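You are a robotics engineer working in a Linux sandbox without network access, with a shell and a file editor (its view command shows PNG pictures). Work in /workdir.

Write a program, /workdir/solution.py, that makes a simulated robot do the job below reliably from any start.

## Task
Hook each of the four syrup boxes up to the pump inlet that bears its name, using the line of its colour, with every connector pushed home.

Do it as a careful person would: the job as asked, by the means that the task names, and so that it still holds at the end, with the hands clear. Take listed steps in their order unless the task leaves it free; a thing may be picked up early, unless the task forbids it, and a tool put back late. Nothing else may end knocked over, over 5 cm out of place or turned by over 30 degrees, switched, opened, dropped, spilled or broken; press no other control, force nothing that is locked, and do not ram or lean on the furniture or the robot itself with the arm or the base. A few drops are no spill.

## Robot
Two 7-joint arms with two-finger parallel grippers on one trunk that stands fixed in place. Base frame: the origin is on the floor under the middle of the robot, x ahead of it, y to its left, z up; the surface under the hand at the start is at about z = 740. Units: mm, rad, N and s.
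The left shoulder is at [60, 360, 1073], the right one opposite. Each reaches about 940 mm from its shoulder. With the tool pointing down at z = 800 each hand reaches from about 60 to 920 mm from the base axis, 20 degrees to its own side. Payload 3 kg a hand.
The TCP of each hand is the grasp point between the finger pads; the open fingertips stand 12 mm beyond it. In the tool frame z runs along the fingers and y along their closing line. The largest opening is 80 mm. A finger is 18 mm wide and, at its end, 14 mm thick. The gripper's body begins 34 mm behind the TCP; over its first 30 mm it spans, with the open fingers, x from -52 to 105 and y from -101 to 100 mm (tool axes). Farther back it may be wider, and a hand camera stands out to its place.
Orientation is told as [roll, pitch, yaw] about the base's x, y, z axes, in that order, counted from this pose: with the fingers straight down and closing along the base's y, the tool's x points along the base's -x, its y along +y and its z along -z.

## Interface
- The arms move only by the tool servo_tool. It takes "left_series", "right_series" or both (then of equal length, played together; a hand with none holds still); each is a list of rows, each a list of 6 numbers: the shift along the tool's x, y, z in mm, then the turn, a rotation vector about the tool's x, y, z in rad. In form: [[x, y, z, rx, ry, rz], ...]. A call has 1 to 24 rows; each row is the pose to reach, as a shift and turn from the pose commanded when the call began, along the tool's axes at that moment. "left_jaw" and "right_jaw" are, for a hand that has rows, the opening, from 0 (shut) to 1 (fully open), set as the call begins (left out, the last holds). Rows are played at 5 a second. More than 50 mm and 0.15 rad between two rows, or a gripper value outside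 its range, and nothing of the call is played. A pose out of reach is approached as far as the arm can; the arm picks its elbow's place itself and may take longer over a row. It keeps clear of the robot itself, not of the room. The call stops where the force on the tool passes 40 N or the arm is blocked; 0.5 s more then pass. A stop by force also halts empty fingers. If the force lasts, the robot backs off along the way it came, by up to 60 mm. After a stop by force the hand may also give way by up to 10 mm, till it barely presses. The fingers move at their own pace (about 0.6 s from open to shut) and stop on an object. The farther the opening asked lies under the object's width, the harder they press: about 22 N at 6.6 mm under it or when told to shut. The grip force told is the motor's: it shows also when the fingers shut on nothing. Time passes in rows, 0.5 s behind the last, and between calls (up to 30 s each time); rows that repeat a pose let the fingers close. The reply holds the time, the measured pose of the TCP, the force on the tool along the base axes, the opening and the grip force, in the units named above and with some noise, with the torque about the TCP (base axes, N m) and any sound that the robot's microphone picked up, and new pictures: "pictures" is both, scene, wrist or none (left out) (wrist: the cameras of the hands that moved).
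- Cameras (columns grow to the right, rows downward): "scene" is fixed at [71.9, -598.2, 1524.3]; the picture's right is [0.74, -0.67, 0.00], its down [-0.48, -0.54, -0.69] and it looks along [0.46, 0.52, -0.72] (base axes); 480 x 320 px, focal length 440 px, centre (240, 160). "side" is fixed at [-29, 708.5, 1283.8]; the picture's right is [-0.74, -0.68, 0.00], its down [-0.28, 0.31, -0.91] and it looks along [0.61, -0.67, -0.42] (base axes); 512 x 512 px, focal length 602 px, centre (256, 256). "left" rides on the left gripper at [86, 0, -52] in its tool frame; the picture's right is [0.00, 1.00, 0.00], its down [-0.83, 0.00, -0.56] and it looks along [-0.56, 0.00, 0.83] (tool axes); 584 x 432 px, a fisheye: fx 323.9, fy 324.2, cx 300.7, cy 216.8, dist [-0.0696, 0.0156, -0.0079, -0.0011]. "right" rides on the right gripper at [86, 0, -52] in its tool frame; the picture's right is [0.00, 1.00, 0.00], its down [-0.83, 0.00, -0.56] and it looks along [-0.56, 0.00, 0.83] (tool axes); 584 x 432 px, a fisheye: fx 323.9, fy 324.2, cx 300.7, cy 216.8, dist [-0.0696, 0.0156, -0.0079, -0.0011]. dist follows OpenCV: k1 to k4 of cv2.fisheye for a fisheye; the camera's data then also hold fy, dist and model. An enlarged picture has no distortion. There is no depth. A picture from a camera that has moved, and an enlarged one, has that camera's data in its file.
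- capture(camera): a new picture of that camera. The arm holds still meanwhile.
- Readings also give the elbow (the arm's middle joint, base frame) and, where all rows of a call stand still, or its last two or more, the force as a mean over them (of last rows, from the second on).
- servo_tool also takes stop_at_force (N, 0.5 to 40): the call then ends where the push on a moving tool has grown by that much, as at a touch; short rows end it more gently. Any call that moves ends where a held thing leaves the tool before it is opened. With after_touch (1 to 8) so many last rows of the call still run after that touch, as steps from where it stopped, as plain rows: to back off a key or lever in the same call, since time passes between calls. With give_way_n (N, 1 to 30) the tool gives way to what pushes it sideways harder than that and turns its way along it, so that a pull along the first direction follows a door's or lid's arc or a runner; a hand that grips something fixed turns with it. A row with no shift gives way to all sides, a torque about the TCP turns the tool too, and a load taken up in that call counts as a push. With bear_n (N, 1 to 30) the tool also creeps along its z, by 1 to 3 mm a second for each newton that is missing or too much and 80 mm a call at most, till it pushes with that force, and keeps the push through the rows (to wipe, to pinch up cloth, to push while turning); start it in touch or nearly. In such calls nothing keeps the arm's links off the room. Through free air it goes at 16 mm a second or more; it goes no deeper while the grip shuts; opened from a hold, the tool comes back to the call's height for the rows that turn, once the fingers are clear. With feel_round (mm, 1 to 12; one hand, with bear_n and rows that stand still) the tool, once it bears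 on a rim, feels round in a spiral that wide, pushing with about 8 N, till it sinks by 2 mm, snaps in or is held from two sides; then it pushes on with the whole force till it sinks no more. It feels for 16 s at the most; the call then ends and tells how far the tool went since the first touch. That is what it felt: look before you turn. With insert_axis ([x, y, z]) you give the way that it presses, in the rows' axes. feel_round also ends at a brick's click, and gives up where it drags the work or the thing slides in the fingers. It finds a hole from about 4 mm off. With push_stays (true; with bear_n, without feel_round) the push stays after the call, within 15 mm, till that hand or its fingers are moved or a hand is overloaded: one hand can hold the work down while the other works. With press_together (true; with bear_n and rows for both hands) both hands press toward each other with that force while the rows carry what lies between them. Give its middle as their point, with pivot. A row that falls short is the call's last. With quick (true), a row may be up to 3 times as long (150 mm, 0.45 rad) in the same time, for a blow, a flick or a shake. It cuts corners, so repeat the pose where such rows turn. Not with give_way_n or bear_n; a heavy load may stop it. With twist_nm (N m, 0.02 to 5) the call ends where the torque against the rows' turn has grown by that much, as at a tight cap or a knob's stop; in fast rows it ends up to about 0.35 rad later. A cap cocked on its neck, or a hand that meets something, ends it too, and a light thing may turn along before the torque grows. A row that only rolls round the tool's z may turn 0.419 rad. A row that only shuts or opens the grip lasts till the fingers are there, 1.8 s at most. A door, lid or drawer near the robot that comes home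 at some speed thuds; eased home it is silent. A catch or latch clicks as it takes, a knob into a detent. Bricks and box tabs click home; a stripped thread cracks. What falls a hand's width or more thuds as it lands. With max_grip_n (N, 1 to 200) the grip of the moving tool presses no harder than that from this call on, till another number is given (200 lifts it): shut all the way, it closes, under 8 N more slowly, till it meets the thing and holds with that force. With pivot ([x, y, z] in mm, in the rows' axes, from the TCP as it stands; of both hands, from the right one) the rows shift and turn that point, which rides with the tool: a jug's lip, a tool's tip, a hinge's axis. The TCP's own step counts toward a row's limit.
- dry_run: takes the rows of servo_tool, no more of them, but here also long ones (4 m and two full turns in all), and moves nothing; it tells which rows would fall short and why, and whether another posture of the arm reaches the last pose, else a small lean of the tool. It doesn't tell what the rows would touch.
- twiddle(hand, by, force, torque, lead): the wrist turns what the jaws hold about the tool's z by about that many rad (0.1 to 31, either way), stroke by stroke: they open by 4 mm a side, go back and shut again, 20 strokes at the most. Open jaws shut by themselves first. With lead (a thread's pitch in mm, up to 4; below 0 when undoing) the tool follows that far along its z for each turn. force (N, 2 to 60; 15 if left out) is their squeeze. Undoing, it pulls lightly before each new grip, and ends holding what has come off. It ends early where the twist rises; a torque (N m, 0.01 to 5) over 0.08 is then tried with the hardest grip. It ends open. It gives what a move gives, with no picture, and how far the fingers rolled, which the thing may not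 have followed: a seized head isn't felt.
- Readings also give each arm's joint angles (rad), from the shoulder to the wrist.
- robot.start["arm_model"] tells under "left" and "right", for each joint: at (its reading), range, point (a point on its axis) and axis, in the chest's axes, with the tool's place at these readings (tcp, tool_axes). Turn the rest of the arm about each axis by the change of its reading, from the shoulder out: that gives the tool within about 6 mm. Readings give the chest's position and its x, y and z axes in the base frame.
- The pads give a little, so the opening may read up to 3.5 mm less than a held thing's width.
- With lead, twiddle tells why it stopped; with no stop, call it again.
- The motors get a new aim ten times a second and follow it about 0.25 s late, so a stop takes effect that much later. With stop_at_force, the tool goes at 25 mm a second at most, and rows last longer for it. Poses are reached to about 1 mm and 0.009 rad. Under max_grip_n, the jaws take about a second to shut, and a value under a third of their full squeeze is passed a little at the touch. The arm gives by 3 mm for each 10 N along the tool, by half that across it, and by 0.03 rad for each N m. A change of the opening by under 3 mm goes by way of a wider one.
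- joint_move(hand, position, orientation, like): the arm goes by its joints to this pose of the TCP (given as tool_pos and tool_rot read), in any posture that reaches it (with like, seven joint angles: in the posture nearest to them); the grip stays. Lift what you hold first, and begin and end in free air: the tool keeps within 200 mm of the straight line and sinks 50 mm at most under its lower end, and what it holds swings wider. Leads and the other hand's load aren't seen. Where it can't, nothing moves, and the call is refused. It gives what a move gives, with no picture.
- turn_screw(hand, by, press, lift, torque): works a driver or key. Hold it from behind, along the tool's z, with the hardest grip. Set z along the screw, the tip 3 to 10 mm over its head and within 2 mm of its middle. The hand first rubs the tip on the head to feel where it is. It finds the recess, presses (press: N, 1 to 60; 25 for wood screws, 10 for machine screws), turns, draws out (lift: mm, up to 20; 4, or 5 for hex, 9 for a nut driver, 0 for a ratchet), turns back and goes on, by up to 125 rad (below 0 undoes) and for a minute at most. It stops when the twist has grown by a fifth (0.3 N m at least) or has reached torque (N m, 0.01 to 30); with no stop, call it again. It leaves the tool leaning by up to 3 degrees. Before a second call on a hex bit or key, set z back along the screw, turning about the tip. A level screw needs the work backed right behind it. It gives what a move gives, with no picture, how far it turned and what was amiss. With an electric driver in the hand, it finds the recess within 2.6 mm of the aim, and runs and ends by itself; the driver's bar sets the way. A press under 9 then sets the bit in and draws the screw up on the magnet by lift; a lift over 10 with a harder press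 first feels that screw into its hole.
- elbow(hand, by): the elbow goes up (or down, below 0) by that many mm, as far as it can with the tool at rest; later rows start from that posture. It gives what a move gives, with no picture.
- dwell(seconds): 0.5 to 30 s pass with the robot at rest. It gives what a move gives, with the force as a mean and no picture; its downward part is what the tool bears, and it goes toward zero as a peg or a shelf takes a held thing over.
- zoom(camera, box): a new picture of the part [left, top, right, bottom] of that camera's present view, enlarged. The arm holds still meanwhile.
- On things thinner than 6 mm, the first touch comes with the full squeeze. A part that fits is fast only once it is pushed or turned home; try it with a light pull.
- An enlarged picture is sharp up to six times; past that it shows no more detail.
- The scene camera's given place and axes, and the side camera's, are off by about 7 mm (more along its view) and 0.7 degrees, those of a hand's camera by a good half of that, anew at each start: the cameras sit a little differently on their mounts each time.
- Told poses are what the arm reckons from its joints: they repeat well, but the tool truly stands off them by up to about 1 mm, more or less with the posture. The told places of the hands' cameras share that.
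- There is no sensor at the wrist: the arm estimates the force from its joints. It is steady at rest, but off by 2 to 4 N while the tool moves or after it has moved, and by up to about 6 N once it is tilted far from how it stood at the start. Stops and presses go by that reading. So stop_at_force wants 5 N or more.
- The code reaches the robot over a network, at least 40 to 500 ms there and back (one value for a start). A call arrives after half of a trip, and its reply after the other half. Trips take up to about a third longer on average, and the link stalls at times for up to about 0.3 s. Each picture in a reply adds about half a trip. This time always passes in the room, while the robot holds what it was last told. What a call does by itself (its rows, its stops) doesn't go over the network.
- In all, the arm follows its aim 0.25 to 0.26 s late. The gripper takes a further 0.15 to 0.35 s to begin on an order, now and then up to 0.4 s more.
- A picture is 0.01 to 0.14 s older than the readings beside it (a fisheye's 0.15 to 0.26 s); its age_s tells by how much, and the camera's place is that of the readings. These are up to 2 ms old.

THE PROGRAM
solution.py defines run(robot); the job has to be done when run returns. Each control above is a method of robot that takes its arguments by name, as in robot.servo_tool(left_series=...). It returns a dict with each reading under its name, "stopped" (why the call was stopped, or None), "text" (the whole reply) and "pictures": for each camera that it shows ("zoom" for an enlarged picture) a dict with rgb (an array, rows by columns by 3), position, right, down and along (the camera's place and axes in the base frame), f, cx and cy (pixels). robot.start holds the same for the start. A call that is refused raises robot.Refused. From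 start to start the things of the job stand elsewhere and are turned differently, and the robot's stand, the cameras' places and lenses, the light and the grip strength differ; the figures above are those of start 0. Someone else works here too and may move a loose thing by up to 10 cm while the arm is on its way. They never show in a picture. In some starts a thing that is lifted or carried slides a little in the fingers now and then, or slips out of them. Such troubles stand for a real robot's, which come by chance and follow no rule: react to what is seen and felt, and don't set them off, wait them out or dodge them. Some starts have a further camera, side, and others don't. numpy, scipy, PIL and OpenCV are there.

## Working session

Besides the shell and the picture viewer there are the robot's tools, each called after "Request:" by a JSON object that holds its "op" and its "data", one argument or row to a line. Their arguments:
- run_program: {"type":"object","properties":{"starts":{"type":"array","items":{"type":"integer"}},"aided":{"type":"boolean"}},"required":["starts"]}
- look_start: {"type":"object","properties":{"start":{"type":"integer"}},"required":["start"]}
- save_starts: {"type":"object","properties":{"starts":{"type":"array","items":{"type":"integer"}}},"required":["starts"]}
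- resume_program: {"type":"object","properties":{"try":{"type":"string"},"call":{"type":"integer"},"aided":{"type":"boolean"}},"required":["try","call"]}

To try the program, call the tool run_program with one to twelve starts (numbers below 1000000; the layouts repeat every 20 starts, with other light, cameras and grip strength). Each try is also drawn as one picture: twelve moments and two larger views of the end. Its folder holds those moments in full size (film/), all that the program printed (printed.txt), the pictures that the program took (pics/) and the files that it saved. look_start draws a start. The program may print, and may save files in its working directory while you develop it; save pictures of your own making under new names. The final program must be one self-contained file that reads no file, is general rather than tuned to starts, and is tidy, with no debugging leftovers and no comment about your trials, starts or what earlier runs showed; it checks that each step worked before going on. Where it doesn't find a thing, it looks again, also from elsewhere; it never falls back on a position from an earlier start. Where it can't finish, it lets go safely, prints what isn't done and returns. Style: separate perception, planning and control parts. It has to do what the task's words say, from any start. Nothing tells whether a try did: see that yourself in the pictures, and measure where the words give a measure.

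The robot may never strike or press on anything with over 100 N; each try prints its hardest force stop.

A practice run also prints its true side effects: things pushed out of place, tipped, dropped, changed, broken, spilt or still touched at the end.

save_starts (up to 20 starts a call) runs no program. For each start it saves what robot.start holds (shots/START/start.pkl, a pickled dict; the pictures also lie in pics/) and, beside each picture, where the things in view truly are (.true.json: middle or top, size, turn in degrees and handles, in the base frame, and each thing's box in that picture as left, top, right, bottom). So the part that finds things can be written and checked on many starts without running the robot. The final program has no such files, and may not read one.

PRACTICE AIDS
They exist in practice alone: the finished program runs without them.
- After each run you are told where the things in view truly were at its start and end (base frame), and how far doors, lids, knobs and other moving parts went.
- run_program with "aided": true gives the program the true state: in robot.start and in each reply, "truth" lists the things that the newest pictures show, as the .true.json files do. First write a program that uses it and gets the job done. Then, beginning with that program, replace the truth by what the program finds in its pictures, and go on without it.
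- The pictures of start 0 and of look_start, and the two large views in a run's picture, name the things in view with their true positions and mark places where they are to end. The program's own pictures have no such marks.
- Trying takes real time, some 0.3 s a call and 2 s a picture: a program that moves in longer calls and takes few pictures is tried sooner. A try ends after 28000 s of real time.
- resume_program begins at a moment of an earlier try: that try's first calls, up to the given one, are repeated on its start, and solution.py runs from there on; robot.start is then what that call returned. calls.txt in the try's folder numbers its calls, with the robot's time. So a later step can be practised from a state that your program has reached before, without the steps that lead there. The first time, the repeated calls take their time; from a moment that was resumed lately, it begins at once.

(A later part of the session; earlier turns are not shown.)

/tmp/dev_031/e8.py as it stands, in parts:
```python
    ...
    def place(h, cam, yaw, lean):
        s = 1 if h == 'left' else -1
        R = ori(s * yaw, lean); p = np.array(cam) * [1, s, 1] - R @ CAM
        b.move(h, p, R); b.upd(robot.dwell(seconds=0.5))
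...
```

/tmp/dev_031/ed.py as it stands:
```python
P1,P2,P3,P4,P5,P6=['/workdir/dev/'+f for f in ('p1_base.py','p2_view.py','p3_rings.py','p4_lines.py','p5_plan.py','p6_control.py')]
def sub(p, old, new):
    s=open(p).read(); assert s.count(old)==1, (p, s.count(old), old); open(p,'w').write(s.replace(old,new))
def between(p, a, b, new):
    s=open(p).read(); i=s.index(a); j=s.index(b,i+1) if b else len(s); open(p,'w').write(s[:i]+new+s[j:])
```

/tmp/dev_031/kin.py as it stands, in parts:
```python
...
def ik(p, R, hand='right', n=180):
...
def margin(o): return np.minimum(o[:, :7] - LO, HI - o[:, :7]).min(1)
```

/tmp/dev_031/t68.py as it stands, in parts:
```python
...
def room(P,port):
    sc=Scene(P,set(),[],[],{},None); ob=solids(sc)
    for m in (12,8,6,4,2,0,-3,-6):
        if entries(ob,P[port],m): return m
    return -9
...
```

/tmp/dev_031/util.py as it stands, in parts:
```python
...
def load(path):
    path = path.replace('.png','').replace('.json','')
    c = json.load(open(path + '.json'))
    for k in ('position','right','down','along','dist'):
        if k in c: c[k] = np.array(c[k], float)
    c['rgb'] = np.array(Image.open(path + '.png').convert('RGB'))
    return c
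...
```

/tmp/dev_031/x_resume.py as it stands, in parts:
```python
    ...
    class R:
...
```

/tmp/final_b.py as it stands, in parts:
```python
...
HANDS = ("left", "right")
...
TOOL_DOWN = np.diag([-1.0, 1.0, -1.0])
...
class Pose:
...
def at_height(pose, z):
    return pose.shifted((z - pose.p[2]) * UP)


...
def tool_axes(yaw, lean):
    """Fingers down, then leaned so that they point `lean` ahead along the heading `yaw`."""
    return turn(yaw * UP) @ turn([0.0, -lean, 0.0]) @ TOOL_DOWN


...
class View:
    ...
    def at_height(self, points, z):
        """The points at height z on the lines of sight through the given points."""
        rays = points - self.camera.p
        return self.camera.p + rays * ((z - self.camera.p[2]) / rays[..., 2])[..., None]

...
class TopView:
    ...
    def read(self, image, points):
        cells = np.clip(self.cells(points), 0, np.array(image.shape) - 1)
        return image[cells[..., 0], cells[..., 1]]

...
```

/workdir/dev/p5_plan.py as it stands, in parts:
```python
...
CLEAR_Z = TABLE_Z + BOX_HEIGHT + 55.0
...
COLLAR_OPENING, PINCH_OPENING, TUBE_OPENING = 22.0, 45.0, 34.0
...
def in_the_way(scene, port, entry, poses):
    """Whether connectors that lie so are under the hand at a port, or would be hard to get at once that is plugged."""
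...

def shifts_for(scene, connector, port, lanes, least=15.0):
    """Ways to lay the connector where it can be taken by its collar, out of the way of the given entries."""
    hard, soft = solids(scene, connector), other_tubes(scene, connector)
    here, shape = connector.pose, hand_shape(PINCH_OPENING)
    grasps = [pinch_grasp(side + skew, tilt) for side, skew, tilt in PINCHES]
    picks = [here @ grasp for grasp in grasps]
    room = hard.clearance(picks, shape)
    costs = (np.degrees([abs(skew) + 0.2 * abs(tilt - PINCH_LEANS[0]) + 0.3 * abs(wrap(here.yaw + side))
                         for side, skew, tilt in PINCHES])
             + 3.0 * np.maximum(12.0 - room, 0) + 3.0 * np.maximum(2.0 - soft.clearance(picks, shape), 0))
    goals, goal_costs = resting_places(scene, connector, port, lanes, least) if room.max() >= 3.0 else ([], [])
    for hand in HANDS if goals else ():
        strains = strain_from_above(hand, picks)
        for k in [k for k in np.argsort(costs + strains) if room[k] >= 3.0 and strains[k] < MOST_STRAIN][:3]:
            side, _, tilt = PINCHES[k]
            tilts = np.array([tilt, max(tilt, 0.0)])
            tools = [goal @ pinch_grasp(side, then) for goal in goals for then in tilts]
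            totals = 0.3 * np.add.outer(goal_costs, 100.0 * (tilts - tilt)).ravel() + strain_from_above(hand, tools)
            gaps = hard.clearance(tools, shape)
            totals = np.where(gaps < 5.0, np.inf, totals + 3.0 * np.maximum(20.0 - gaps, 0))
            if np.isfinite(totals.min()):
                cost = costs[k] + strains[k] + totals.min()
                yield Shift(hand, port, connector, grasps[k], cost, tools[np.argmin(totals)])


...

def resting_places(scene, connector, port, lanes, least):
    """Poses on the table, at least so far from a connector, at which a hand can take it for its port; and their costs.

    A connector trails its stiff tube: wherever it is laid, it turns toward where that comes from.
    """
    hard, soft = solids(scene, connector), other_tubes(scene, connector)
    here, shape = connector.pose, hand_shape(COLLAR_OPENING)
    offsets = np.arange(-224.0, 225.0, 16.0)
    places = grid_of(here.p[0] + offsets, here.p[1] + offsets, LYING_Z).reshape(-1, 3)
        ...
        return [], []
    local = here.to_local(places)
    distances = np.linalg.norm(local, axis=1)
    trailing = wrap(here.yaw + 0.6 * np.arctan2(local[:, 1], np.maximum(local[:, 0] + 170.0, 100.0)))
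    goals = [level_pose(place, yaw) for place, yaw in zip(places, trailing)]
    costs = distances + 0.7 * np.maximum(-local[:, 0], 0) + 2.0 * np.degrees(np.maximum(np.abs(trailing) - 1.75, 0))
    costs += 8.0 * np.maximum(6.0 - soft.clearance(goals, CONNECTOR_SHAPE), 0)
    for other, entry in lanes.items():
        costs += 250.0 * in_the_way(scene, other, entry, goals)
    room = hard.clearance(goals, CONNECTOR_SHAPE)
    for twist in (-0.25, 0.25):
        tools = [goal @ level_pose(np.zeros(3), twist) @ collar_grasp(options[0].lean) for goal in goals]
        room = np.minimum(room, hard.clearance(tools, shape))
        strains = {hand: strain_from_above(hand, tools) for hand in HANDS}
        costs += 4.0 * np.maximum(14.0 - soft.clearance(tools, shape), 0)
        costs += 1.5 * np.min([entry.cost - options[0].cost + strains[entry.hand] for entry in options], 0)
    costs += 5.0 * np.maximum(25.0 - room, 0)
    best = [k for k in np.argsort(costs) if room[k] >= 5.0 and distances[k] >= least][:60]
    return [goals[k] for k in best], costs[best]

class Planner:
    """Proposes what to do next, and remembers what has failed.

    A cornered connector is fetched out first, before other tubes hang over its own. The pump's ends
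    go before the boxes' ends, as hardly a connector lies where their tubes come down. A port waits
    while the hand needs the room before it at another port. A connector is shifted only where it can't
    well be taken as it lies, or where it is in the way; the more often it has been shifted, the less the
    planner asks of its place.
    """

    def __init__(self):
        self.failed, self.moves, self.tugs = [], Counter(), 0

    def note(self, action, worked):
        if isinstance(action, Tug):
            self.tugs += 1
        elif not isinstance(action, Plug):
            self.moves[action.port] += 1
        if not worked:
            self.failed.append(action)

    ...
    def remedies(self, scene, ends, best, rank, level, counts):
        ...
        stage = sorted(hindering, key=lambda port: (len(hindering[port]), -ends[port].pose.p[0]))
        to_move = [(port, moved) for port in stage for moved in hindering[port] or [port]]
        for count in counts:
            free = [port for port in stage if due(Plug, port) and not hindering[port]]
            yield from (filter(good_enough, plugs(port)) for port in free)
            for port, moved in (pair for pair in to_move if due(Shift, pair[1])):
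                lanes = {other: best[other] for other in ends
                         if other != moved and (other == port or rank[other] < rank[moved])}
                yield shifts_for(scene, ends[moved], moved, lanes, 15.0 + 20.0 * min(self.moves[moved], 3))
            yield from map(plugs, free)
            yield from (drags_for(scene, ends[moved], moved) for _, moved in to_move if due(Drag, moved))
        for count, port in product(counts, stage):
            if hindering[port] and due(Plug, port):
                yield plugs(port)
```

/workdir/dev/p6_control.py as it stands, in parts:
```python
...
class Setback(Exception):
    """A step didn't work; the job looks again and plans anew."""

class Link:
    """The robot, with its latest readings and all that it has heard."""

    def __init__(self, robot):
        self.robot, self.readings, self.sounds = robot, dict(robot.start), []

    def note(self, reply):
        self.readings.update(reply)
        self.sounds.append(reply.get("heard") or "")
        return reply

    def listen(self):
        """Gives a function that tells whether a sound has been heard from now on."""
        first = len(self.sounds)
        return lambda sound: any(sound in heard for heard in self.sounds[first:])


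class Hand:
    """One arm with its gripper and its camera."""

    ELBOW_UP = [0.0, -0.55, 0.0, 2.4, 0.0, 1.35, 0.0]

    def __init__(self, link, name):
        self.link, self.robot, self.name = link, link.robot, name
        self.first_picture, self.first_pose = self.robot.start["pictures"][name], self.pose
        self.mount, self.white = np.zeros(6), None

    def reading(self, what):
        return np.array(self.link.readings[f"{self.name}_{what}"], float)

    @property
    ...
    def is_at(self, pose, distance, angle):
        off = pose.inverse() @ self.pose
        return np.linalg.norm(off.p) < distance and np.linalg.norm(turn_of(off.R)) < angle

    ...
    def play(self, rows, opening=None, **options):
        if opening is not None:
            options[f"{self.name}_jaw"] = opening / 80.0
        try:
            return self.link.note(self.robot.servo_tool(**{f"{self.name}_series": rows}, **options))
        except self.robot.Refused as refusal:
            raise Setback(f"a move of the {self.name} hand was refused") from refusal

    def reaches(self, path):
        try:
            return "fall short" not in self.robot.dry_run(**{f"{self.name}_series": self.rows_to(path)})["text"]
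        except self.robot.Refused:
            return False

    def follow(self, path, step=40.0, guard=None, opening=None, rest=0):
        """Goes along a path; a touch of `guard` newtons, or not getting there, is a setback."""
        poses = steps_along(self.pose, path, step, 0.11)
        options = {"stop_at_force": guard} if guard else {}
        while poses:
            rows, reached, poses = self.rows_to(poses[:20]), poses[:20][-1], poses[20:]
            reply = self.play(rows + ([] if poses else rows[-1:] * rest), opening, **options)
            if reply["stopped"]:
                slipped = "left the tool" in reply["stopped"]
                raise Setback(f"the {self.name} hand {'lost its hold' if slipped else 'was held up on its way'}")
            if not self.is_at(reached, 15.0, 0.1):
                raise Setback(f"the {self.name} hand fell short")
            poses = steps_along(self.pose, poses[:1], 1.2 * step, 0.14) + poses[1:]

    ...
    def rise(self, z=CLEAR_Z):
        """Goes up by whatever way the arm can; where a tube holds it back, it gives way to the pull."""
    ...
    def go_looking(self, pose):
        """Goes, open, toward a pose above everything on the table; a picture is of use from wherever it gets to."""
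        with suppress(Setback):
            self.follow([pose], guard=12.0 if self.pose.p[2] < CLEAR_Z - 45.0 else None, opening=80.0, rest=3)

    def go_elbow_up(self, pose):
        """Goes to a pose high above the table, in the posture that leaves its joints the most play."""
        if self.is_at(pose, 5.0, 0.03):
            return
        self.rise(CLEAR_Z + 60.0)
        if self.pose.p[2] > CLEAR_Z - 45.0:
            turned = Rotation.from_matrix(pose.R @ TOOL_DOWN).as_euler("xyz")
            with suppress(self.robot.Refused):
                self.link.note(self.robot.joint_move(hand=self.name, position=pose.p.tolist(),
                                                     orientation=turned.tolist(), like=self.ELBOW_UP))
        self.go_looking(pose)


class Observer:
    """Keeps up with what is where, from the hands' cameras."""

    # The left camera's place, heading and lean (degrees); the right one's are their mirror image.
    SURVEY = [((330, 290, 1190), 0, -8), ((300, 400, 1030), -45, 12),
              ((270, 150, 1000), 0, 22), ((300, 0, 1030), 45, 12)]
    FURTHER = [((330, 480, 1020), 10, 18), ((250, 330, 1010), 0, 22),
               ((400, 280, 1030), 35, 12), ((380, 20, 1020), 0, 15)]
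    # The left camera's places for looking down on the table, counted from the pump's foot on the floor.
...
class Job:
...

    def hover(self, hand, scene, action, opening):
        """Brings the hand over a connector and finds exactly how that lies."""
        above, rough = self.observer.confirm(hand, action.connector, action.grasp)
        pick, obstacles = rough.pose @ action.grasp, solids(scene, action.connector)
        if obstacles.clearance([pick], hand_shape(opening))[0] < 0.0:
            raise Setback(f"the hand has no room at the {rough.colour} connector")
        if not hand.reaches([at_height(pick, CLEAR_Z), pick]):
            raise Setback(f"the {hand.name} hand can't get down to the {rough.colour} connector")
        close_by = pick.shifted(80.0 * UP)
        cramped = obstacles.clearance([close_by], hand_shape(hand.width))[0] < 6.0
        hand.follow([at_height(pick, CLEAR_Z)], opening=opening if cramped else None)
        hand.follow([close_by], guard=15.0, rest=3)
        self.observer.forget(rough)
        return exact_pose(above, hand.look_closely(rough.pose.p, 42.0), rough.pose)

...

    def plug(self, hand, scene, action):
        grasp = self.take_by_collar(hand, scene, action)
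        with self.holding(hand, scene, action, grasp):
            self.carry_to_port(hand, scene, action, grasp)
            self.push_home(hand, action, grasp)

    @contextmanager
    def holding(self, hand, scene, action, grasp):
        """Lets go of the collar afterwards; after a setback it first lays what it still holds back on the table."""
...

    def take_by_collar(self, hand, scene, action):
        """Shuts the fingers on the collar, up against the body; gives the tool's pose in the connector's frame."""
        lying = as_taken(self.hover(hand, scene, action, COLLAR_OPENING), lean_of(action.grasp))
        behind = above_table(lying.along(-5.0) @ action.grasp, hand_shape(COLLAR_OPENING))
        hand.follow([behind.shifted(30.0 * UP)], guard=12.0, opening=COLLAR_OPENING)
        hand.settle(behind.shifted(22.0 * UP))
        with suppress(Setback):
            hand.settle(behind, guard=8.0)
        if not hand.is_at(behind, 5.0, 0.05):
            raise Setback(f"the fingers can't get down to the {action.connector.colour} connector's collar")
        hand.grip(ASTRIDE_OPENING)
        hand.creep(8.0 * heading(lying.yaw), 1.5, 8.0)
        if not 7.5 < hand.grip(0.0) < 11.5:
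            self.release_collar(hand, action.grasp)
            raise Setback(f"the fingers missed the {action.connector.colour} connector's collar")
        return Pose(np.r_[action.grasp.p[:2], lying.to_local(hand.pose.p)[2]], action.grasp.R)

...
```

```bash
cd /workdir; cp /tmp/final_a.py solution.py; cut -c1-230 runs/037_start181/trace.txt | head -90; python3 - <<'E'
import pickle, numpy as np
np.set_printoptions(precision=2,suppress=True,linewidth=200)
log=pickle.load(open('/workdir/runs/037_start181/log.pkl','rb'))[1]
for i,(n,kw,r) in enumerate(log[:60]):
    if 'left_joint angles' in r and ('left_series' in kw or kw.get('hand')=='left'): print(i+1,n[:5],np.array(r['left_joint angles']),np.array(r['left_elbow']).round(),np.array(r['left_tool_pos']).round(), [l for l in r['text'].split('\n') if 'short' in l or 'reach' in l or 'limit' in l])
E
```

```text
  0 ports pump:green P(535.3 -8.8 790.0 y0.2 p0.0 r0); pump:brown P(535.0 51.2 790.0 y-0.2 p0.0 r0); pump:red P(534.7 111.6 790.0 y-0.3 p0.0 r0); pump:orange P(534.4 171.6 790.0 y0.1 p0.0 r0); box:green P(524.2 296.7 790.0 y-3.6 p
  1   capture {'camera': 'left'} 
  2   capture {'camera': 'right'} 
  2 scene  -> Scene(red 400 498 y66)
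  3   dry left every row is in reach
  3 choose  -> [left Plug left box:red at 400 498 y66 grasp y0 l19 cost 69 roll -25 easy 0 tube 2]
  4   servo l t1214 n14 {'left_jaw': 1.0} p [428.  561.7 986.8] r [ 0.1 15.1 65.8] F [-1.1  1.5  1.1] w 79.8  
  5   zoom {'camera': 'left', 'box': [225, 37, 378, 190]} 
  5 find_again  -> Connector(red P(399.2 495.7 751.0 y66.5 p0.0 r0))
  6   dry left every row is in reach
  7   servo l t1217 n6  p [388.3 470.6 985.5] r [ -0.1 -19.3  67. ] F [ 3.2  2.2 -0.7] w 79.8  
  8   servo l t1224 n7 {'stop_at_force': 15.0} p [387.6 468.  836.2] r [  0.3 -18.7  66.4] F [2.4 0.3 0.8] w 79.8  
  9   zoom {'camera': 'left', 'box': [228, 129, 380, 281]} 
  9 hover  -> P(399.0 495.4 751.0 y66.4 p0.0 r0)
 10   servo l t1227 n2 {'stop_at_force': 12.0, 'left_jaw': 0.28} p [387.5 468.4 834.2] r [  0.1 -18.6  66. ] F [0.6 3.3 1.8] w 21.9  
 10 take_by_collar SETBACK the left hand fell short
 10 plug SETBACK the left hand fell short
 11   dry left every row is in reach
 12   servo l t1234 n4 {'stop_at_force': 12.0} p [387.5 468.1 984.8] r [  0.1 -18.6  66. ] F [ 0.7  2.3 -0.3] w 21.9  
 13   dry left every row is in reach
 14   servo l t1237 n2 {'stop_at_force': 12.0} p [ 387.7  468.2 1045.1] r [  0.1 -18.6  66. ] F [2.8 2.2 1.3] w 21.9  
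 15   joint l t1240 n0 {'hand': 'left'} p [ 337.9  381.4 1126.4] r [ 0.2  8.  -0.1] F [-1.2  0.6  0.3] w 21.9  
 16   servo l t1241 n4 {'left_jaw': 1.0} p [ 337.9  381.9 1126.4] r [-0.3  7.9  0. ] F [-0.8  2.   1.1] w 79.6  
 17   capture {'camera': 'left'} 
 18   capture {'camera': 'right'} 
 18 scene  -> Scene(red 400 498 y66)
 19   dry left every row is in reach
 19 choose  -> [left Shift left box:red at 400 498 y66 grasp y-90 l-0 cost 96 goal 384 418 f-30 l-0]
 20   servo l t1246 n9 {'left_jaw': 1.0} p [462.6 470.4 987.4] r [  0.   15.4 -23.9] F [1.7 2.4 0.8] w 79.6  
 21   zoom {'camera': 'left', 'box': [227, 39, 379, 191]} 
 21 find_again  -> Connector(red P(398.4 496.3 751.0 y66.5 p0.0 r0))
 22   dry left every row is in reach
 23   servo l t1248 n3  p [398.9 495.8 984.8] r [  0.   -0.3 -23.5] F [0.5 1.7 0.4] w 79.6  
 24   servo l t1255 n7 {'stop_at_force': 15.0} p [398.  497.2 848.9] r [  0.   -0.1 -23.5] F [-0.4  1.9  0.7] w 79.6  
 25   zoom {'camera': 'left', 'box': [229, 123, 376, 271]} 
 25 hover  -> P(398.3 496.2 751.0 y66.4 p0.0 r0)
 26   servo l t1258 n2 {'stop_at_force': 12.0, 'left_jaw': 0.56} p [398.2 495.6 788.3] r [  0.   -0.1 -23.5] F [-0.3  2.1  0.4] w 44.4  
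 27   servo l t1260 n2 {'stop_at_force': 12.0} p [398.2 496.2 776.9] r [  0.   -0.1 -23.5] F [0.4 1.3 2.2] w 44.4  
 28   servo l t1262 n6 {'stop_at_force': 7.0} p [398.4 496.7 768.4] r [  0.   -0.1 -23.5] F [1.9 1.3 0.8] w 44.4  
 29   servo l t1263 n3 {'left_jaw': 0.0} p [398.5 496.8 768.4] r [ -0.3   0.2 -23.5] F [0.5 1.6 0.8] w 30.6  
 30   dry left every row is in reach
 31   servo l t1270 n4 {'stop_at_force': 12.0} p [384.3 418.3 778.6] r [  0.3   0.2 -30.3] F [0.2 2.3 1.3] w 30.6  
 32   servo l t1272 n7 {'stop_at_force': 7.0} p [383.7 418.2 768.6] r [  0.3   0.3 -30.3] F [-0.1  1.   3.5] w 30.6  STOP stopped in row 7 (left hand): the force on the tool changed by as much as was asked; the commanded pose now 
 33   servo l t1274 n3 {'left_jaw': 0.56} p [383.7 418.2 768.6] r [  0.3   0.3 -30.3] F [-0.2  1.6  2. ] w 44.6  
 33 shift  -> None
 34   dry left every row is in reach
 35   servo l t1284 n6 {'stop_at_force': 12.0} p [382.7 418.2 985.2] r [  0.3   0.2 -30.3] F [ 0.5  2.7 -0.1] w 44.6  
 36   dry left every row is in reach
 37   servo l t1287 n2 {'stop_at_force': 12.0} p [ 383.2  418.5 1044.8] r [  0.3   0.2 -30.3] F [-1.4  1.1  0.8] w 44.6  
 38   joint l t1289 n0 {'hand': 'left'} p [ 337.9  381.4 1127. ] r [0.  7.8 0.1] F [2.3 2.5 1.1] w 44.6  
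 39   servo l t1290 n4 {'left_jaw': 1.0} p [ 337.7  381.7 1126.2] r [-0.1  7.9 -0.1] F [2.2 1.5 1.5] w 79.8  
 40   capture {'camera': 'left'} 
 41   capture {'camera': 'right'} 
 41 scene  -> Scene(red 384 418 y51)
 42   dry left every row is in reach
 42 choose  -> [left Plug left box:red at 384 418 y51 grasp y0 l19 cost 100 roll -25 easy 0 tube 7]
 43   servo l t1296 n12 {'left_jaw': 1.0} p [427.4 473.  987.4] r [ 0.5 15.  51.1] F [-0.5  2.5  1.2] w 79.8  
 44   zoom {'camera': 'left', 'box': [224, 36, 376, 189]} 
 44 find_again  -> Connector(red P(384.0 418.2 751.0 y52.9 p0.0 r0))
 45   dry left every row is in reach
 46   servo l t1300 n6  p [367.6 395.8 984.9] r [  0. -19.  53.] F [3.1 1.4 1. ] w 79.8  
 47   servo l t1308 n7 {'stop_at_force': 15.0} p [366.5 394.4 836.5] r [  0.1 -18.8  52.9] F [1.7 0.5 2.4] w 79.8  
 48   zoom {'camera': 'left', 'box': [228, 127, 381, 280]} 
 48 hover  -> P(383.7 418.7 751.0 y52.8 p0.0 r0)
 49   servo l t1311 n2 {'stop_at_force': 12.0, 'left_jaw': 0.28} p [363.5 393.2 785.7] r [ -0.5 -19.1  53. ] F [2.4 1.3 1.2] w 22.5  
 50   servo l t1312 n1 {'stop_at_force': 12.0} p [364.2 392.  778.1] r [  0.2 -18.9  52.8] F [-0.1  0.9  1.3] w 22.5  
 51   servo l t1314 n3 {'stop_at_force': 8.0} p [363.1 392.1 757. ] r [  0.2 -18.9  52.8] F [2.9 1.  0.2] w 22.5  
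 52   servo l t1314 n1 {'stop_at_force': 8.0} p [363.6 392.4 755.9] r [ -0.1 -19.3  52.4] F [1.3 1.3 0.7] w 22.5  
 53   servo l t1315 n1 {'stop_at_force': 8.0} p [363.7 392.4 755.8] r [  0.2 -18.9  52.8] F [ 2.5  1.6 -0.9] w 22.5  
 54   servo l t1317 n3 {'left_jaw': 0.19} p [363.9 392.5 757.2] r [  0.2 -18.9  52.8] F [ 2.   0.9 -0.6] w 15.4  
 55   servo l t1319 n6 {'stop_at_force': 8.0} p [369.  398.  757.2] r [  0.2 -18.9  52.8] F [2.2 0.2 0.9] w 15.4  
 56   servo l t1321 n3 {'left_jaw': 0.0} p [368.9 398.1 757.2] r [ -0.3 -18.7  52.9] F [0.4 2.5 0. ] w 9.0  
 56 take_by_collar  -> P(-28.2 0.0 6.2 y180.0 p-19.0 r180)
 57   dry left every row is in reach
 58   servo l t1332 n17 {'stop_at_force': 12.0} p [433.5 472.  857.1] r [-26.  -17.1   7.4] F [ 1.5  2.4 -0.5] w 9.0  
 59   zoom {'camera': 'left', 'box': [233, 197, 369, 333]} 
 60   servo l t1335 n2 {'stop_at_force': 12.0} p [444.  442.1 795. ] r [-26.1 -17.    6.4] F [-0.4  2.   0. ] w 9.0  
 61   servo l t1336 n1 {'stop_at_force': 12.0} p [451.1 440.6 796.9] r [-26.4 -17.6   7. ] F [ 2.   1.4 -1.2] w 9.0  
 62   servo l t1337 n1 {'stop_at_force': 12.0} p [451.7 441.8 795.9] r [-26. -17.   7.] F [-0.1  0.4  0. ] w 9.0  
 62 push_home P(498.6 437.7 790.2 y-1.4 p0.0 r-25) tool P(470.4 441.0 795.9 y-173.1 p-17.2 r-154)
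 63   servo l t1355 n3 {'bear_n': 13.0, 'feel_round': 8.0} p [470.4 442.6 792.9] r [-25.2 -16.4   5.2] F [-0.6  0.   1.4] w 8.5 HEARD snap STOP stopped in row 3 (left hand): it sank and bears again, or is held from two sides; the 
 64   servo l t1357 n3 {'left_jaw': 0.19} p [470.4 442.6 792.9] r [-25.3 -16.4   5.1] F [0.7 0.5 0.9] w 14.5  
 65   servo l t1358 n2 {'stop_at_force': 8.0} p [469.1 441.5 795.4] r [-26.  -17.1   6.7] F [ 0.4  2.5 -1. ] w 14.5  
 66   servo l t1361 n12 {'stop_at_force': 13.0} p [470.4 441.3 795.6] r [-25.9 -16.7   6.5] F [-0.7  1.6  0.3] w 14.5  STOP stopped in row 11 (left hand): the force on the tool changed by as much as was asked; the commanded pose n
 67   servo l t1362 n3 {'left_jaw': 0.28} p [470.2 441.4 795.6] r [-26.3 -17.3   7.1] F [0.7 1.9 0.2] w 21.4  
 68   servo l t1365 n5 {'stop_at_force': 15.0} p [465.4 453.6 823.2] r [-26.3 -17.3   7.1] F [0.2 0.1 1.3] w 21.4  
 68 plug  -> None
 69   dry left every row is in reach
 70   servo l t1372 n5 {'stop_at_force': 12.0} p [465.4 453.8 984.8] r [-26.3 -17.3   7.1] F [-0.1  2.3 -0.4] w 21.4  
 71   dry left every row is in reach
4 servo [-0.4  -0.15 -0.15  2.44  0.14  1.07  0.52] [  86.  385. 1398.] [428. 562. 987.] []
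7 servo [-0.45 -0.62  0.24  2.96 -0.23  0.6   1.1 ] [ -39.  290. 1376.] [388. 471. 986.] []
8 servo [-1.21 -0.01  0.78  2.85 -1.35  0.22  2.05] [ 134.  392. 1389.] [388. 468. 836.] []
10 servo [-1.22  0.01  0.78  2.85 -1.39  0.22  2.07] [ 135.  397. 1389.] [388. 468. 834.] ['left hand out of reach, approached as far as the arm can: row 1 (row 1: joint 7 at its end (1 is at the shoulder); short by 23.0 mm and 0.0 rad)']
12 servo [-0.41 -0.62  0.18  2.96 -0.27  0.61  1.11] [ -41.  300. 1378.] [388. 468. 985.] []
14 servo [-0.36 -0.74  0.15  2.87 -0.22  0.82  1.04] [ -79.  294. 1361.] [ 388.  468. 1045.] []
15 joint [-0.07 -0.81  0.    2.61 -0.01  1.48 -0.07] [-112.  349. 1350.] [ 338.  381. 1126.] []
16 servo [-0.07 -0.81 -0.01  2.61 -0.01  1.48 -0.07] [-112.  349. 1350.] [ 338.  382. 1126.] []
20 servo [-0.06 -0.16 -0.14  2.44 -0.2   1.08 -0.5 ] [  91.  374. 1398.] [463. 470. 987.] []
23 servo [-0.13 -0.46 -0.27  2.76 -0.16  0.82 -0.68] [ -10.  373. 1392.] [399. 496. 985.] []
24 servo [-0.07 -0.03 -0.33  2.84 -0.03  0.33 -0.78] [ 126.  391. 1391.] [398. 497. 849.] []
26 servo [-0.14  0.21 -0.17  2.8   0.28  0.13 -1.  ] [ 203.  394. 1365.] [398. 496. 788.] []
27 servo [-0.18  0.26 -0.12  2.79  0.32  0.1  -1.03] [ 215.  399. 1358.] [398. 496. 777.] []
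28 servo [-0.21  0.29 -0.09  2.78  0.34  0.08 -1.04] [ 224.  403. 1352.] [398. 497. 768.] []
29 servo [-0.2   0.29 -0.1   2.77  0.33  0.09 -1.04] [ 224.  402. 1352.] [398. 497. 768.] []
31 servo [-0.    0.21 -0.09  2.89  0.29  0.04 -0.91] [ 205.  368. 1366.] [384. 418. 779.] []
32 servo [-0.05  0.25 -0.04  2.88  0.3   0.01 -0.92] [ 218.  372. 1359.] [384. 418. 769.] []
33 servo [-0.05  0.25 -0.04  2.88  0.3   0.01 -0.92] [ 218.  372. 1359.] [384. 418. 769.] []
35 servo [ 0.11 -0.6  -0.31  2.86 -0.24  0.87 -0.53] [ -51.  397. 1378.] [383. 418. 985.] []
37 servo [ 0.11 -0.7  -0.28  2.77 -0.21  1.07 -0.53] [ -80.  398. 1365.] [ 383.  418. 1045.] []
38 joint [-0.07 -0.81 -0.    2.61 -0.01  1.48 -0.07] [-113.  349. 1350.] [ 338.  381. 1127.] []
39 servo [-0.07 -0.81 -0.01  2.61 -0.01  1.48 -0.07] [-112.  349. 1350.] [ 338.  382. 1126.] []
43 servo [-0.29 -0.25 -0.06  2.54  0.13  1.08  0.47] [  61.  366. 1400.] [427. 473. 987.] []
46 servo [-0.9  -1.35  1.15  2.98  1.05  1.09  0.19] [ -67.   78. 1176.] [368. 396. 985.] []
47 servo [-1.13 -1.09  1.8   2.95  1.69  0.73  0.01] [  10.   64. 1201.] [366. 394. 836.] []
49 servo [-1.26 -1.14  2.03  2.88  1.95  0.7  -0.09] [  37.   50. 1172.] [364. 393. 786.] []
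50 servo [-1.28 -1.15  2.06  2.86  1.95  0.7  -0.08] [  41.   48. 1167.] [364. 392. 778.] []
51 servo [-1.32 -1.19  2.14  2.82  2.04  0.7  -0.11] [  50.   43. 1150.] [363. 392. 757.] []
52 servo [-1.32 -1.2   2.15  2.82  2.06  0.7  -0.12] [  49.   42. 1147.] [364. 392. 756.] []
53 servo [-1.32 -1.19  2.14  2.82  2.04  0.7  -0.11] [  51.   43. 1149.] [364. 392. 756.] []
54 servo [-1.32 -1.19  2.14  2.82  2.04  0.7  -0.11] [  51.   43. 1150.] [364. 392. 757.] []
55 servo [-1.35 -1.2   2.13  2.81  2.03  0.72 -0.13] [  59.   42. 1146.] [369. 398. 757.] []
56 servo [-1.35 -1.2   2.13  2.81  2.04  0.72 -0.14] [  60.   42. 1146.] [369. 398. 757.] []
58 servo [-1.96 -0.9   1.59  2.7   1.66  1.37 -1.51] [ 231.  161. 1267.] [434. 472. 857.] []
60 servo [-2.04 -0.92  1.84  2.66  1.85  1.3  -1.57] [ 251.  159. 1246.] [444. 442. 795.] []
```

```bash
cd /workdir/dev
python3 - <<'E'
exec(open('/workdir/dev/t_common.py').read())
d=pickle.load(open('/workdir/shots/1/start.pkl','rb')); print([ (h,d['arm_model'][h]['range'][6]) for h in HANDS])
import kin
like=np.array([-0.9,-1.1,0.9,2.9,0.7,1.0,0.4])
for x,y,f,l in ((388,468,66,19),(364,393,53,19),(345,320,36,23),(420,480,85,23)):
  for z in (1045,900,757):
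    t=Pose(np.array([x,y,z],float),tool_axes(np.radians(f),np.radians(l)))
    o=kin.ik(t.p,t.R@TOOL_DOWN@np.diag([1,-1,-1.]) if 0 else t.R,'left',720); o=o[kin.margin(o)>0] if len(o) else o
    if not len(o): print(x,y,z,'none'); continue
    k=np.argmin(np.linalg.norm(o[:,:7]-like,axis=1)); print(x,y,z,f,'nearest',o[k,:7],'elbow',o[k,7:10].round(),'margin %.2f'%kin.margin(o)[k])
E
```

```text
[('left', [-3.64774, 2.07694]), ('right', [-3.64774, 2.07694])]
388 468 1045 66 nearest [-1.06 -1.06  0.88  2.84  0.65  0.96  0.4 ] elbow [  -8. -111. 1273.] margin 0.20
388 468 900 66 nearest [-1.22 -0.64  1.33  2.95  0.92  0.38  0.38] elbow [  76. -171. 1339.] margin 0.08
388 468 757 66 nearest [-1.52 -1.43  2.08  2.74  1.99  0.92 -0.  ] elbow [ 115.  -38. 1078.] margin 0.29
364 393 1045 53 nearest [-0.76 -1.24  0.83  2.93  0.67  1.07  0.36] elbow [-100. -122. 1229.] margin 0.10
364 393 900 53 nearest [-0.9  -0.95  1.4   3.04  1.25  0.65  0.21] elbow [ -32. -114. 1268.] margin 0.00
364 393 757 53 nearest [-1.2  -1.36  2.14  2.84  2.06  0.88 -0.01] elbow [  10.  -38. 1096.] margin 0.19
345 320 1045 36 nearest [-0.45 -1.39  0.85  3.01  0.72  1.09  0.31] elbow [-183. -172. 1183.] margin 0.03
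345 320 900 36 nearest [-0.24 -0.1   0.87  2.79  2.3  -0.42 -1.1 ] elbow [  96. -304. 1393.] margin 0.16
345 320 757 36 nearest [-0.86 -1.34  2.22  2.89  2.16  0.79 -0.02] elbow [ -99.  -76. 1098.] margin 0.15
420 480 1045 85 nearest [-1.27 -1.07  1.07  2.7   0.65  0.99  0.72] elbow [  52.  -92. 1260.] margin 0.34
420 480 900 85 nearest [-1.47 -1.    1.58  2.78  1.09  0.69  0.62] elbow [ 115.  -86. 1242.] margin 0.26
420 480 757 85 nearest [-1.63 -1.42  2.06  2.62  1.75  0.83  0.44] elbow [ 152.  -47. 1081.] margin 0.30
```

```bash
cd /workdir/dev; cp p5_plan.py /tmp/p5_b.py; cp p6_control.py /tmp/p6_b.py; python3 - <<'E'
exec(open('ed.py').read())
sub(P5,"totals + 3.0 * np.maximum(20.0 - gaps, 0))","totals + 3.0 * np.maximum(12.0 - gaps, 0))")
sub(P5,"def shifts_for(scene, connector, port, lanes, least=15.0):","def shifts_for(scene, connector, port, lanes, least=15.0, shunned=()):")
sub(P5,"""    goals, goal_costs = resting_places(scene, connector, port, lanes, least) if room.max() >= 3.0 else ([], [])
""","""    if room.max() < 3.0:
        return
    goals, goal_costs = resting_places(scene, connector, port, lanes, least, shunned)
""")
sub(P5,"def resting_places(scene, connector, port, lanes, least):","def resting_places(scene, connector, port, lanes, least, shunned=()):")
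sub(P5,"""        costs += 250.0 * in_the_way(scene, other, entry, goals)
""","""        costs += 250.0 * in_the_way(scene, other, entry, goals)
    for pose in shunned:
        costs += 250.0 * (np.linalg.norm(places - pose.p, axis=1) < 35.0)
""")
sub(P5,"""                yield shifts_for(scene, ends[moved], moved, lanes, 15.0 + 20.0 * min(self.moves[moved], 3))
""","""                shunned = [old.connector.pose for old in self.failed if type(old) is Plug and old.port == moved]
                yield shifts_for(scene, ends[moved], moved, lanes, 15.0 + 20.0 * min(self.moves[moved], 3), shunned)
""")
sub(P5,"""    planner asks of its place.
""","""    planner asks of its place. It isn't laid again where plugging it has failed.
""")
sub(P6,'''class Link:
''','''class OutOfReach(Setback):
    """The arm has stopped short of where it was sent."""


class Link:
''')
sub(P6,'''raise Setback(f"the {self.name} hand fell short")''','''raise OutOfReach(f"the {self.name} hand fell short")''')
sub(P6,'''    ELBOW_UP = [0.0, -0.55, 0.0, 2.4, 0.0, 1.35, 0.0]
''','''    ELBOW_UP = [0.0, -0.55, 0.0, 2.4, 0.0, 1.35, 0.0]
    ELBOW_IN = [-0.9, -1.1, 0.9, 2.9, 0.7, 1.0, 0.4]
''')
between(P6,"    def go_elbow_up(self, pose):","class Observer:",'''    def go_by_joints(self, pose, like):
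        """Rises, then goes to a pose high above the table in the posture nearest to the given one."""
        self.rise(CLEAR_Z + 60.0)
        if self.pose.p[2] > CLEAR_Z - 45.0:
            turned = Rotation.from_matrix(pose.R @ TOOL_DOWN).as_euler("xyz")
            with suppress(self.robot.Refused):
                self.link.note(self.robot.joint_move(hand=self.name, position=pose.p.tolist(),
                                                     orientation=turned.tolist(), like=like))

    def go_elbow_up(self, pose):
        """Goes to a pose high above the table, in the posture that leaves its joints the most play."""
        if not self.is_at(pose, 5.0, 0.03):
            self.go_by_joints(pose, self.ELBOW_UP)
            self.go_looking(pose)


''')
sub(P6,"    def hover(self, hand, scene, action, opening):","    def hover(self, hand, scene, action, opening, posture=None):")
sub(P6,'''        if not hand.reaches([at_height(pick, CLEAR_Z), pick]):
''','''        if posture:
            hand.go_by_joints(at_height(pick, CLEAR_Z + 60.0), posture)
        if not hand.reaches([at_height(pick, CLEAR_Z), pick]):
''')
sub(P6,'''    def plug(self, hand, scene, action):
        grasp = self.take_by_collar(hand, scene, action)
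''','''    def plug(self, hand, scene, action):
        """Near its shoulder the wrist may run out of turn; it then has more with the elbow swung inward."""
        try:
            grasp = self.take_by_collar(hand, scene, action)
        except OutOfReach:
            hand.rise()
            grasp = self.take_by_collar(hand, scene, action, Hand.ELBOW_IN)
''')
sub(P6,"    def take_by_collar(self, hand, scene, action):","    def take_by_collar(self, hand, scene, action, posture=None):")
sub(P6,"self.hover(hand, scene, action, COLLAR_OPENING), lean_of","self.hover(hand, scene, action, COLLAR_OPENING, posture), lean_of")
E
diff /tmp/p6_b.py p6_control.py | head -80; python3 mk181.py 3 3
```

```text
15a16,19
> class OutOfReach(Setback):
>     """The arm has stopped short of where it was sent."""
> 
> 
36a41
>     ELBOW_IN = [-0.9, -1.1, 0.9, 2.9, 0.7, 1.0, 0.4]
91c96
<                 raise Setback(f"the {self.name} hand fell short")
---
>                 raise OutOfReach(f"the {self.name} hand fell short")
157,160c162,163
<     def go_elbow_up(self, pose):
<         """Goes to a pose high above the table, in the posture that leaves its joints the most play."""
<         if self.is_at(pose, 5.0, 0.03):
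<             return
---
>     def go_by_joints(self, pose, like):
>         """Rises, then goes to a pose high above the table in the posture nearest to the given one."""
166,167c169,175
<                                                      orientation=turned.tolist(), like=self.ELBOW_UP))
<         self.go_looking(pose)
---
>                                                      orientation=turned.tolist(), like=like))
> 
>     def go_elbow_up(self, pose):
>         """Goes to a pose high above the table, in the posture that leaves its joints the most play."""
>         if not self.is_at(pose, 5.0, 0.03):
>             self.go_by_joints(pose, self.ELBOW_UP)
>             self.go_looking(pose)
407c415
<     def hover(self, hand, scene, action, opening):
---
>     def hover(self, hand, scene, action, opening, posture=None):
412a421,422
>         if posture:
>             hand.go_by_joints(at_height(pick, CLEAR_Z + 60.0), posture)
466c476,481
<         grasp = self.take_by_collar(hand, scene, action)
---
>         """Near its shoulder the wrist may run out of turn; it then has more with the elbow swung inward."""
>         try:
>             grasp = self.take_by_collar(hand, scene, action)
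>         except OutOfReach:
>             hand.rise()
>             grasp = self.take_by_collar(hand, scene, action, Hand.ELBOW_IN)
486c501
<     def take_by_collar(self, hand, scene, action):
---
>     def take_by_collar(self, hand, scene, action, posture=None):
488c503
<         lying = as_taken(self.hover(hand, scene, action, COLLAR_OPENING), lean_of(action.grasp))
---
>         lying = as_taken(self.hover(hand, scene, action, COLLAR_OPENING, posture), lean_of(action.grasp))
{'cal': {'left': [[8.726202434960616, -1.6657637622805581, -7.544880636069169, 0.0026689894258286346, -0.00614156195103657, -0.008440332404197412], [152.65625, 140.41015625, 112.9169921875]], 'right': [[-2.1230664738115608, 3.6573381469355706, 4.412044475882694, 8.021816509310523e-05, -0.00282168160
```

Request:
{"op": "resume_program", "data": {
  "try": "036_start181",
  "call": 516
}}

```text
start 181: the program ran to its end; ended at 1338 s after 70 calls; force stops 0; side effects: none; picture: runs/038_start181/film.png
truly, at the start (base frame, mm): orange syrup line middle [262.0, 91.0, 744.0]; orange connector middle [241.0, 386.0, 751.0], turned 4.0 degrees; orange connector middle [279.0, -203.0, 751.0], turned -176.0 degrees; red syrup line middle [335.0, 8.0, 744.0]; red connector middle [333.0, 303.0, 751.0], turned 0.0 degrees; red connector middle [332.0, -287.0, 751.0], turned 180.0 degrees; brown syrup line middle [474.0, -43.0, 744.0]; brown connector middle [481.0, 253.0, 751.0], turned -4.0 degrees; brown connector middle [477.0, -338.0, 751.0], turned -178.0 degrees; green syrup line middle [456.0, 192.0, 744.0]; green connector middle [468.0, 487.0, 751.0], turned -3.0 degrees; green connector middle [439.0, -103.0, 751.0], turned 177.0 degrees; orange syrup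 box middle [585.0, -126.0, 835.0], turned -100.0 degrees; lime syrup box middle [610.0, 291.0, 835.0], turned -94.0 degrees; cola syrup box middle [600.0, 437.0, 835.0], turned -91.0 degrees; tea syrup box middle [607.0, -301.0, 835.0], turned -114.0 degrees
truly, at the end (base frame, mm): orange syrup line middle [361.0, 48.0, 762.0]; orange connector middle [520.0, 173.0, 790.0], turned -90.0 degrees; orange connector middle [486.0, -109.0, 790.0], turned -100.0 degrees; red syrup line middle [388.0, 243.0, 765.0]; red connector middle [500.0, 439.0, 790.0], turned -92.0 degrees; red connector middle [520.0, 113.0, 790.0], turned -90.0 degrees; brown syrup line middle [400.0, -51.0, 762.0]; brown connector middle [520.0, 53.0, 790.0], turned -90.0 degrees; brown connector middle [516.0, -260.0, 790.0], turned -114.0 degrees; green syrup line middle [378.0, 150.0, 760.0]; green connector middle [510.0, 298.0, 790.0], turned -93.0 degrees; green connector middle [520.0, -7.0, 790.0], turned -90.0 degrees; cola syrup box middle [600.0, 437.0, 835.0], turned -91.0 degrees; tea syrup box middle [607.0, -301.0, 835.0], turned -114.0 degrees; lime syrup box middle [610.0, 291.0, 835.0], turned -94.0 degrees; orange syrup box middle [585.0, -126.0, 835.0], turned -100.0 degrees
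latched 8
```

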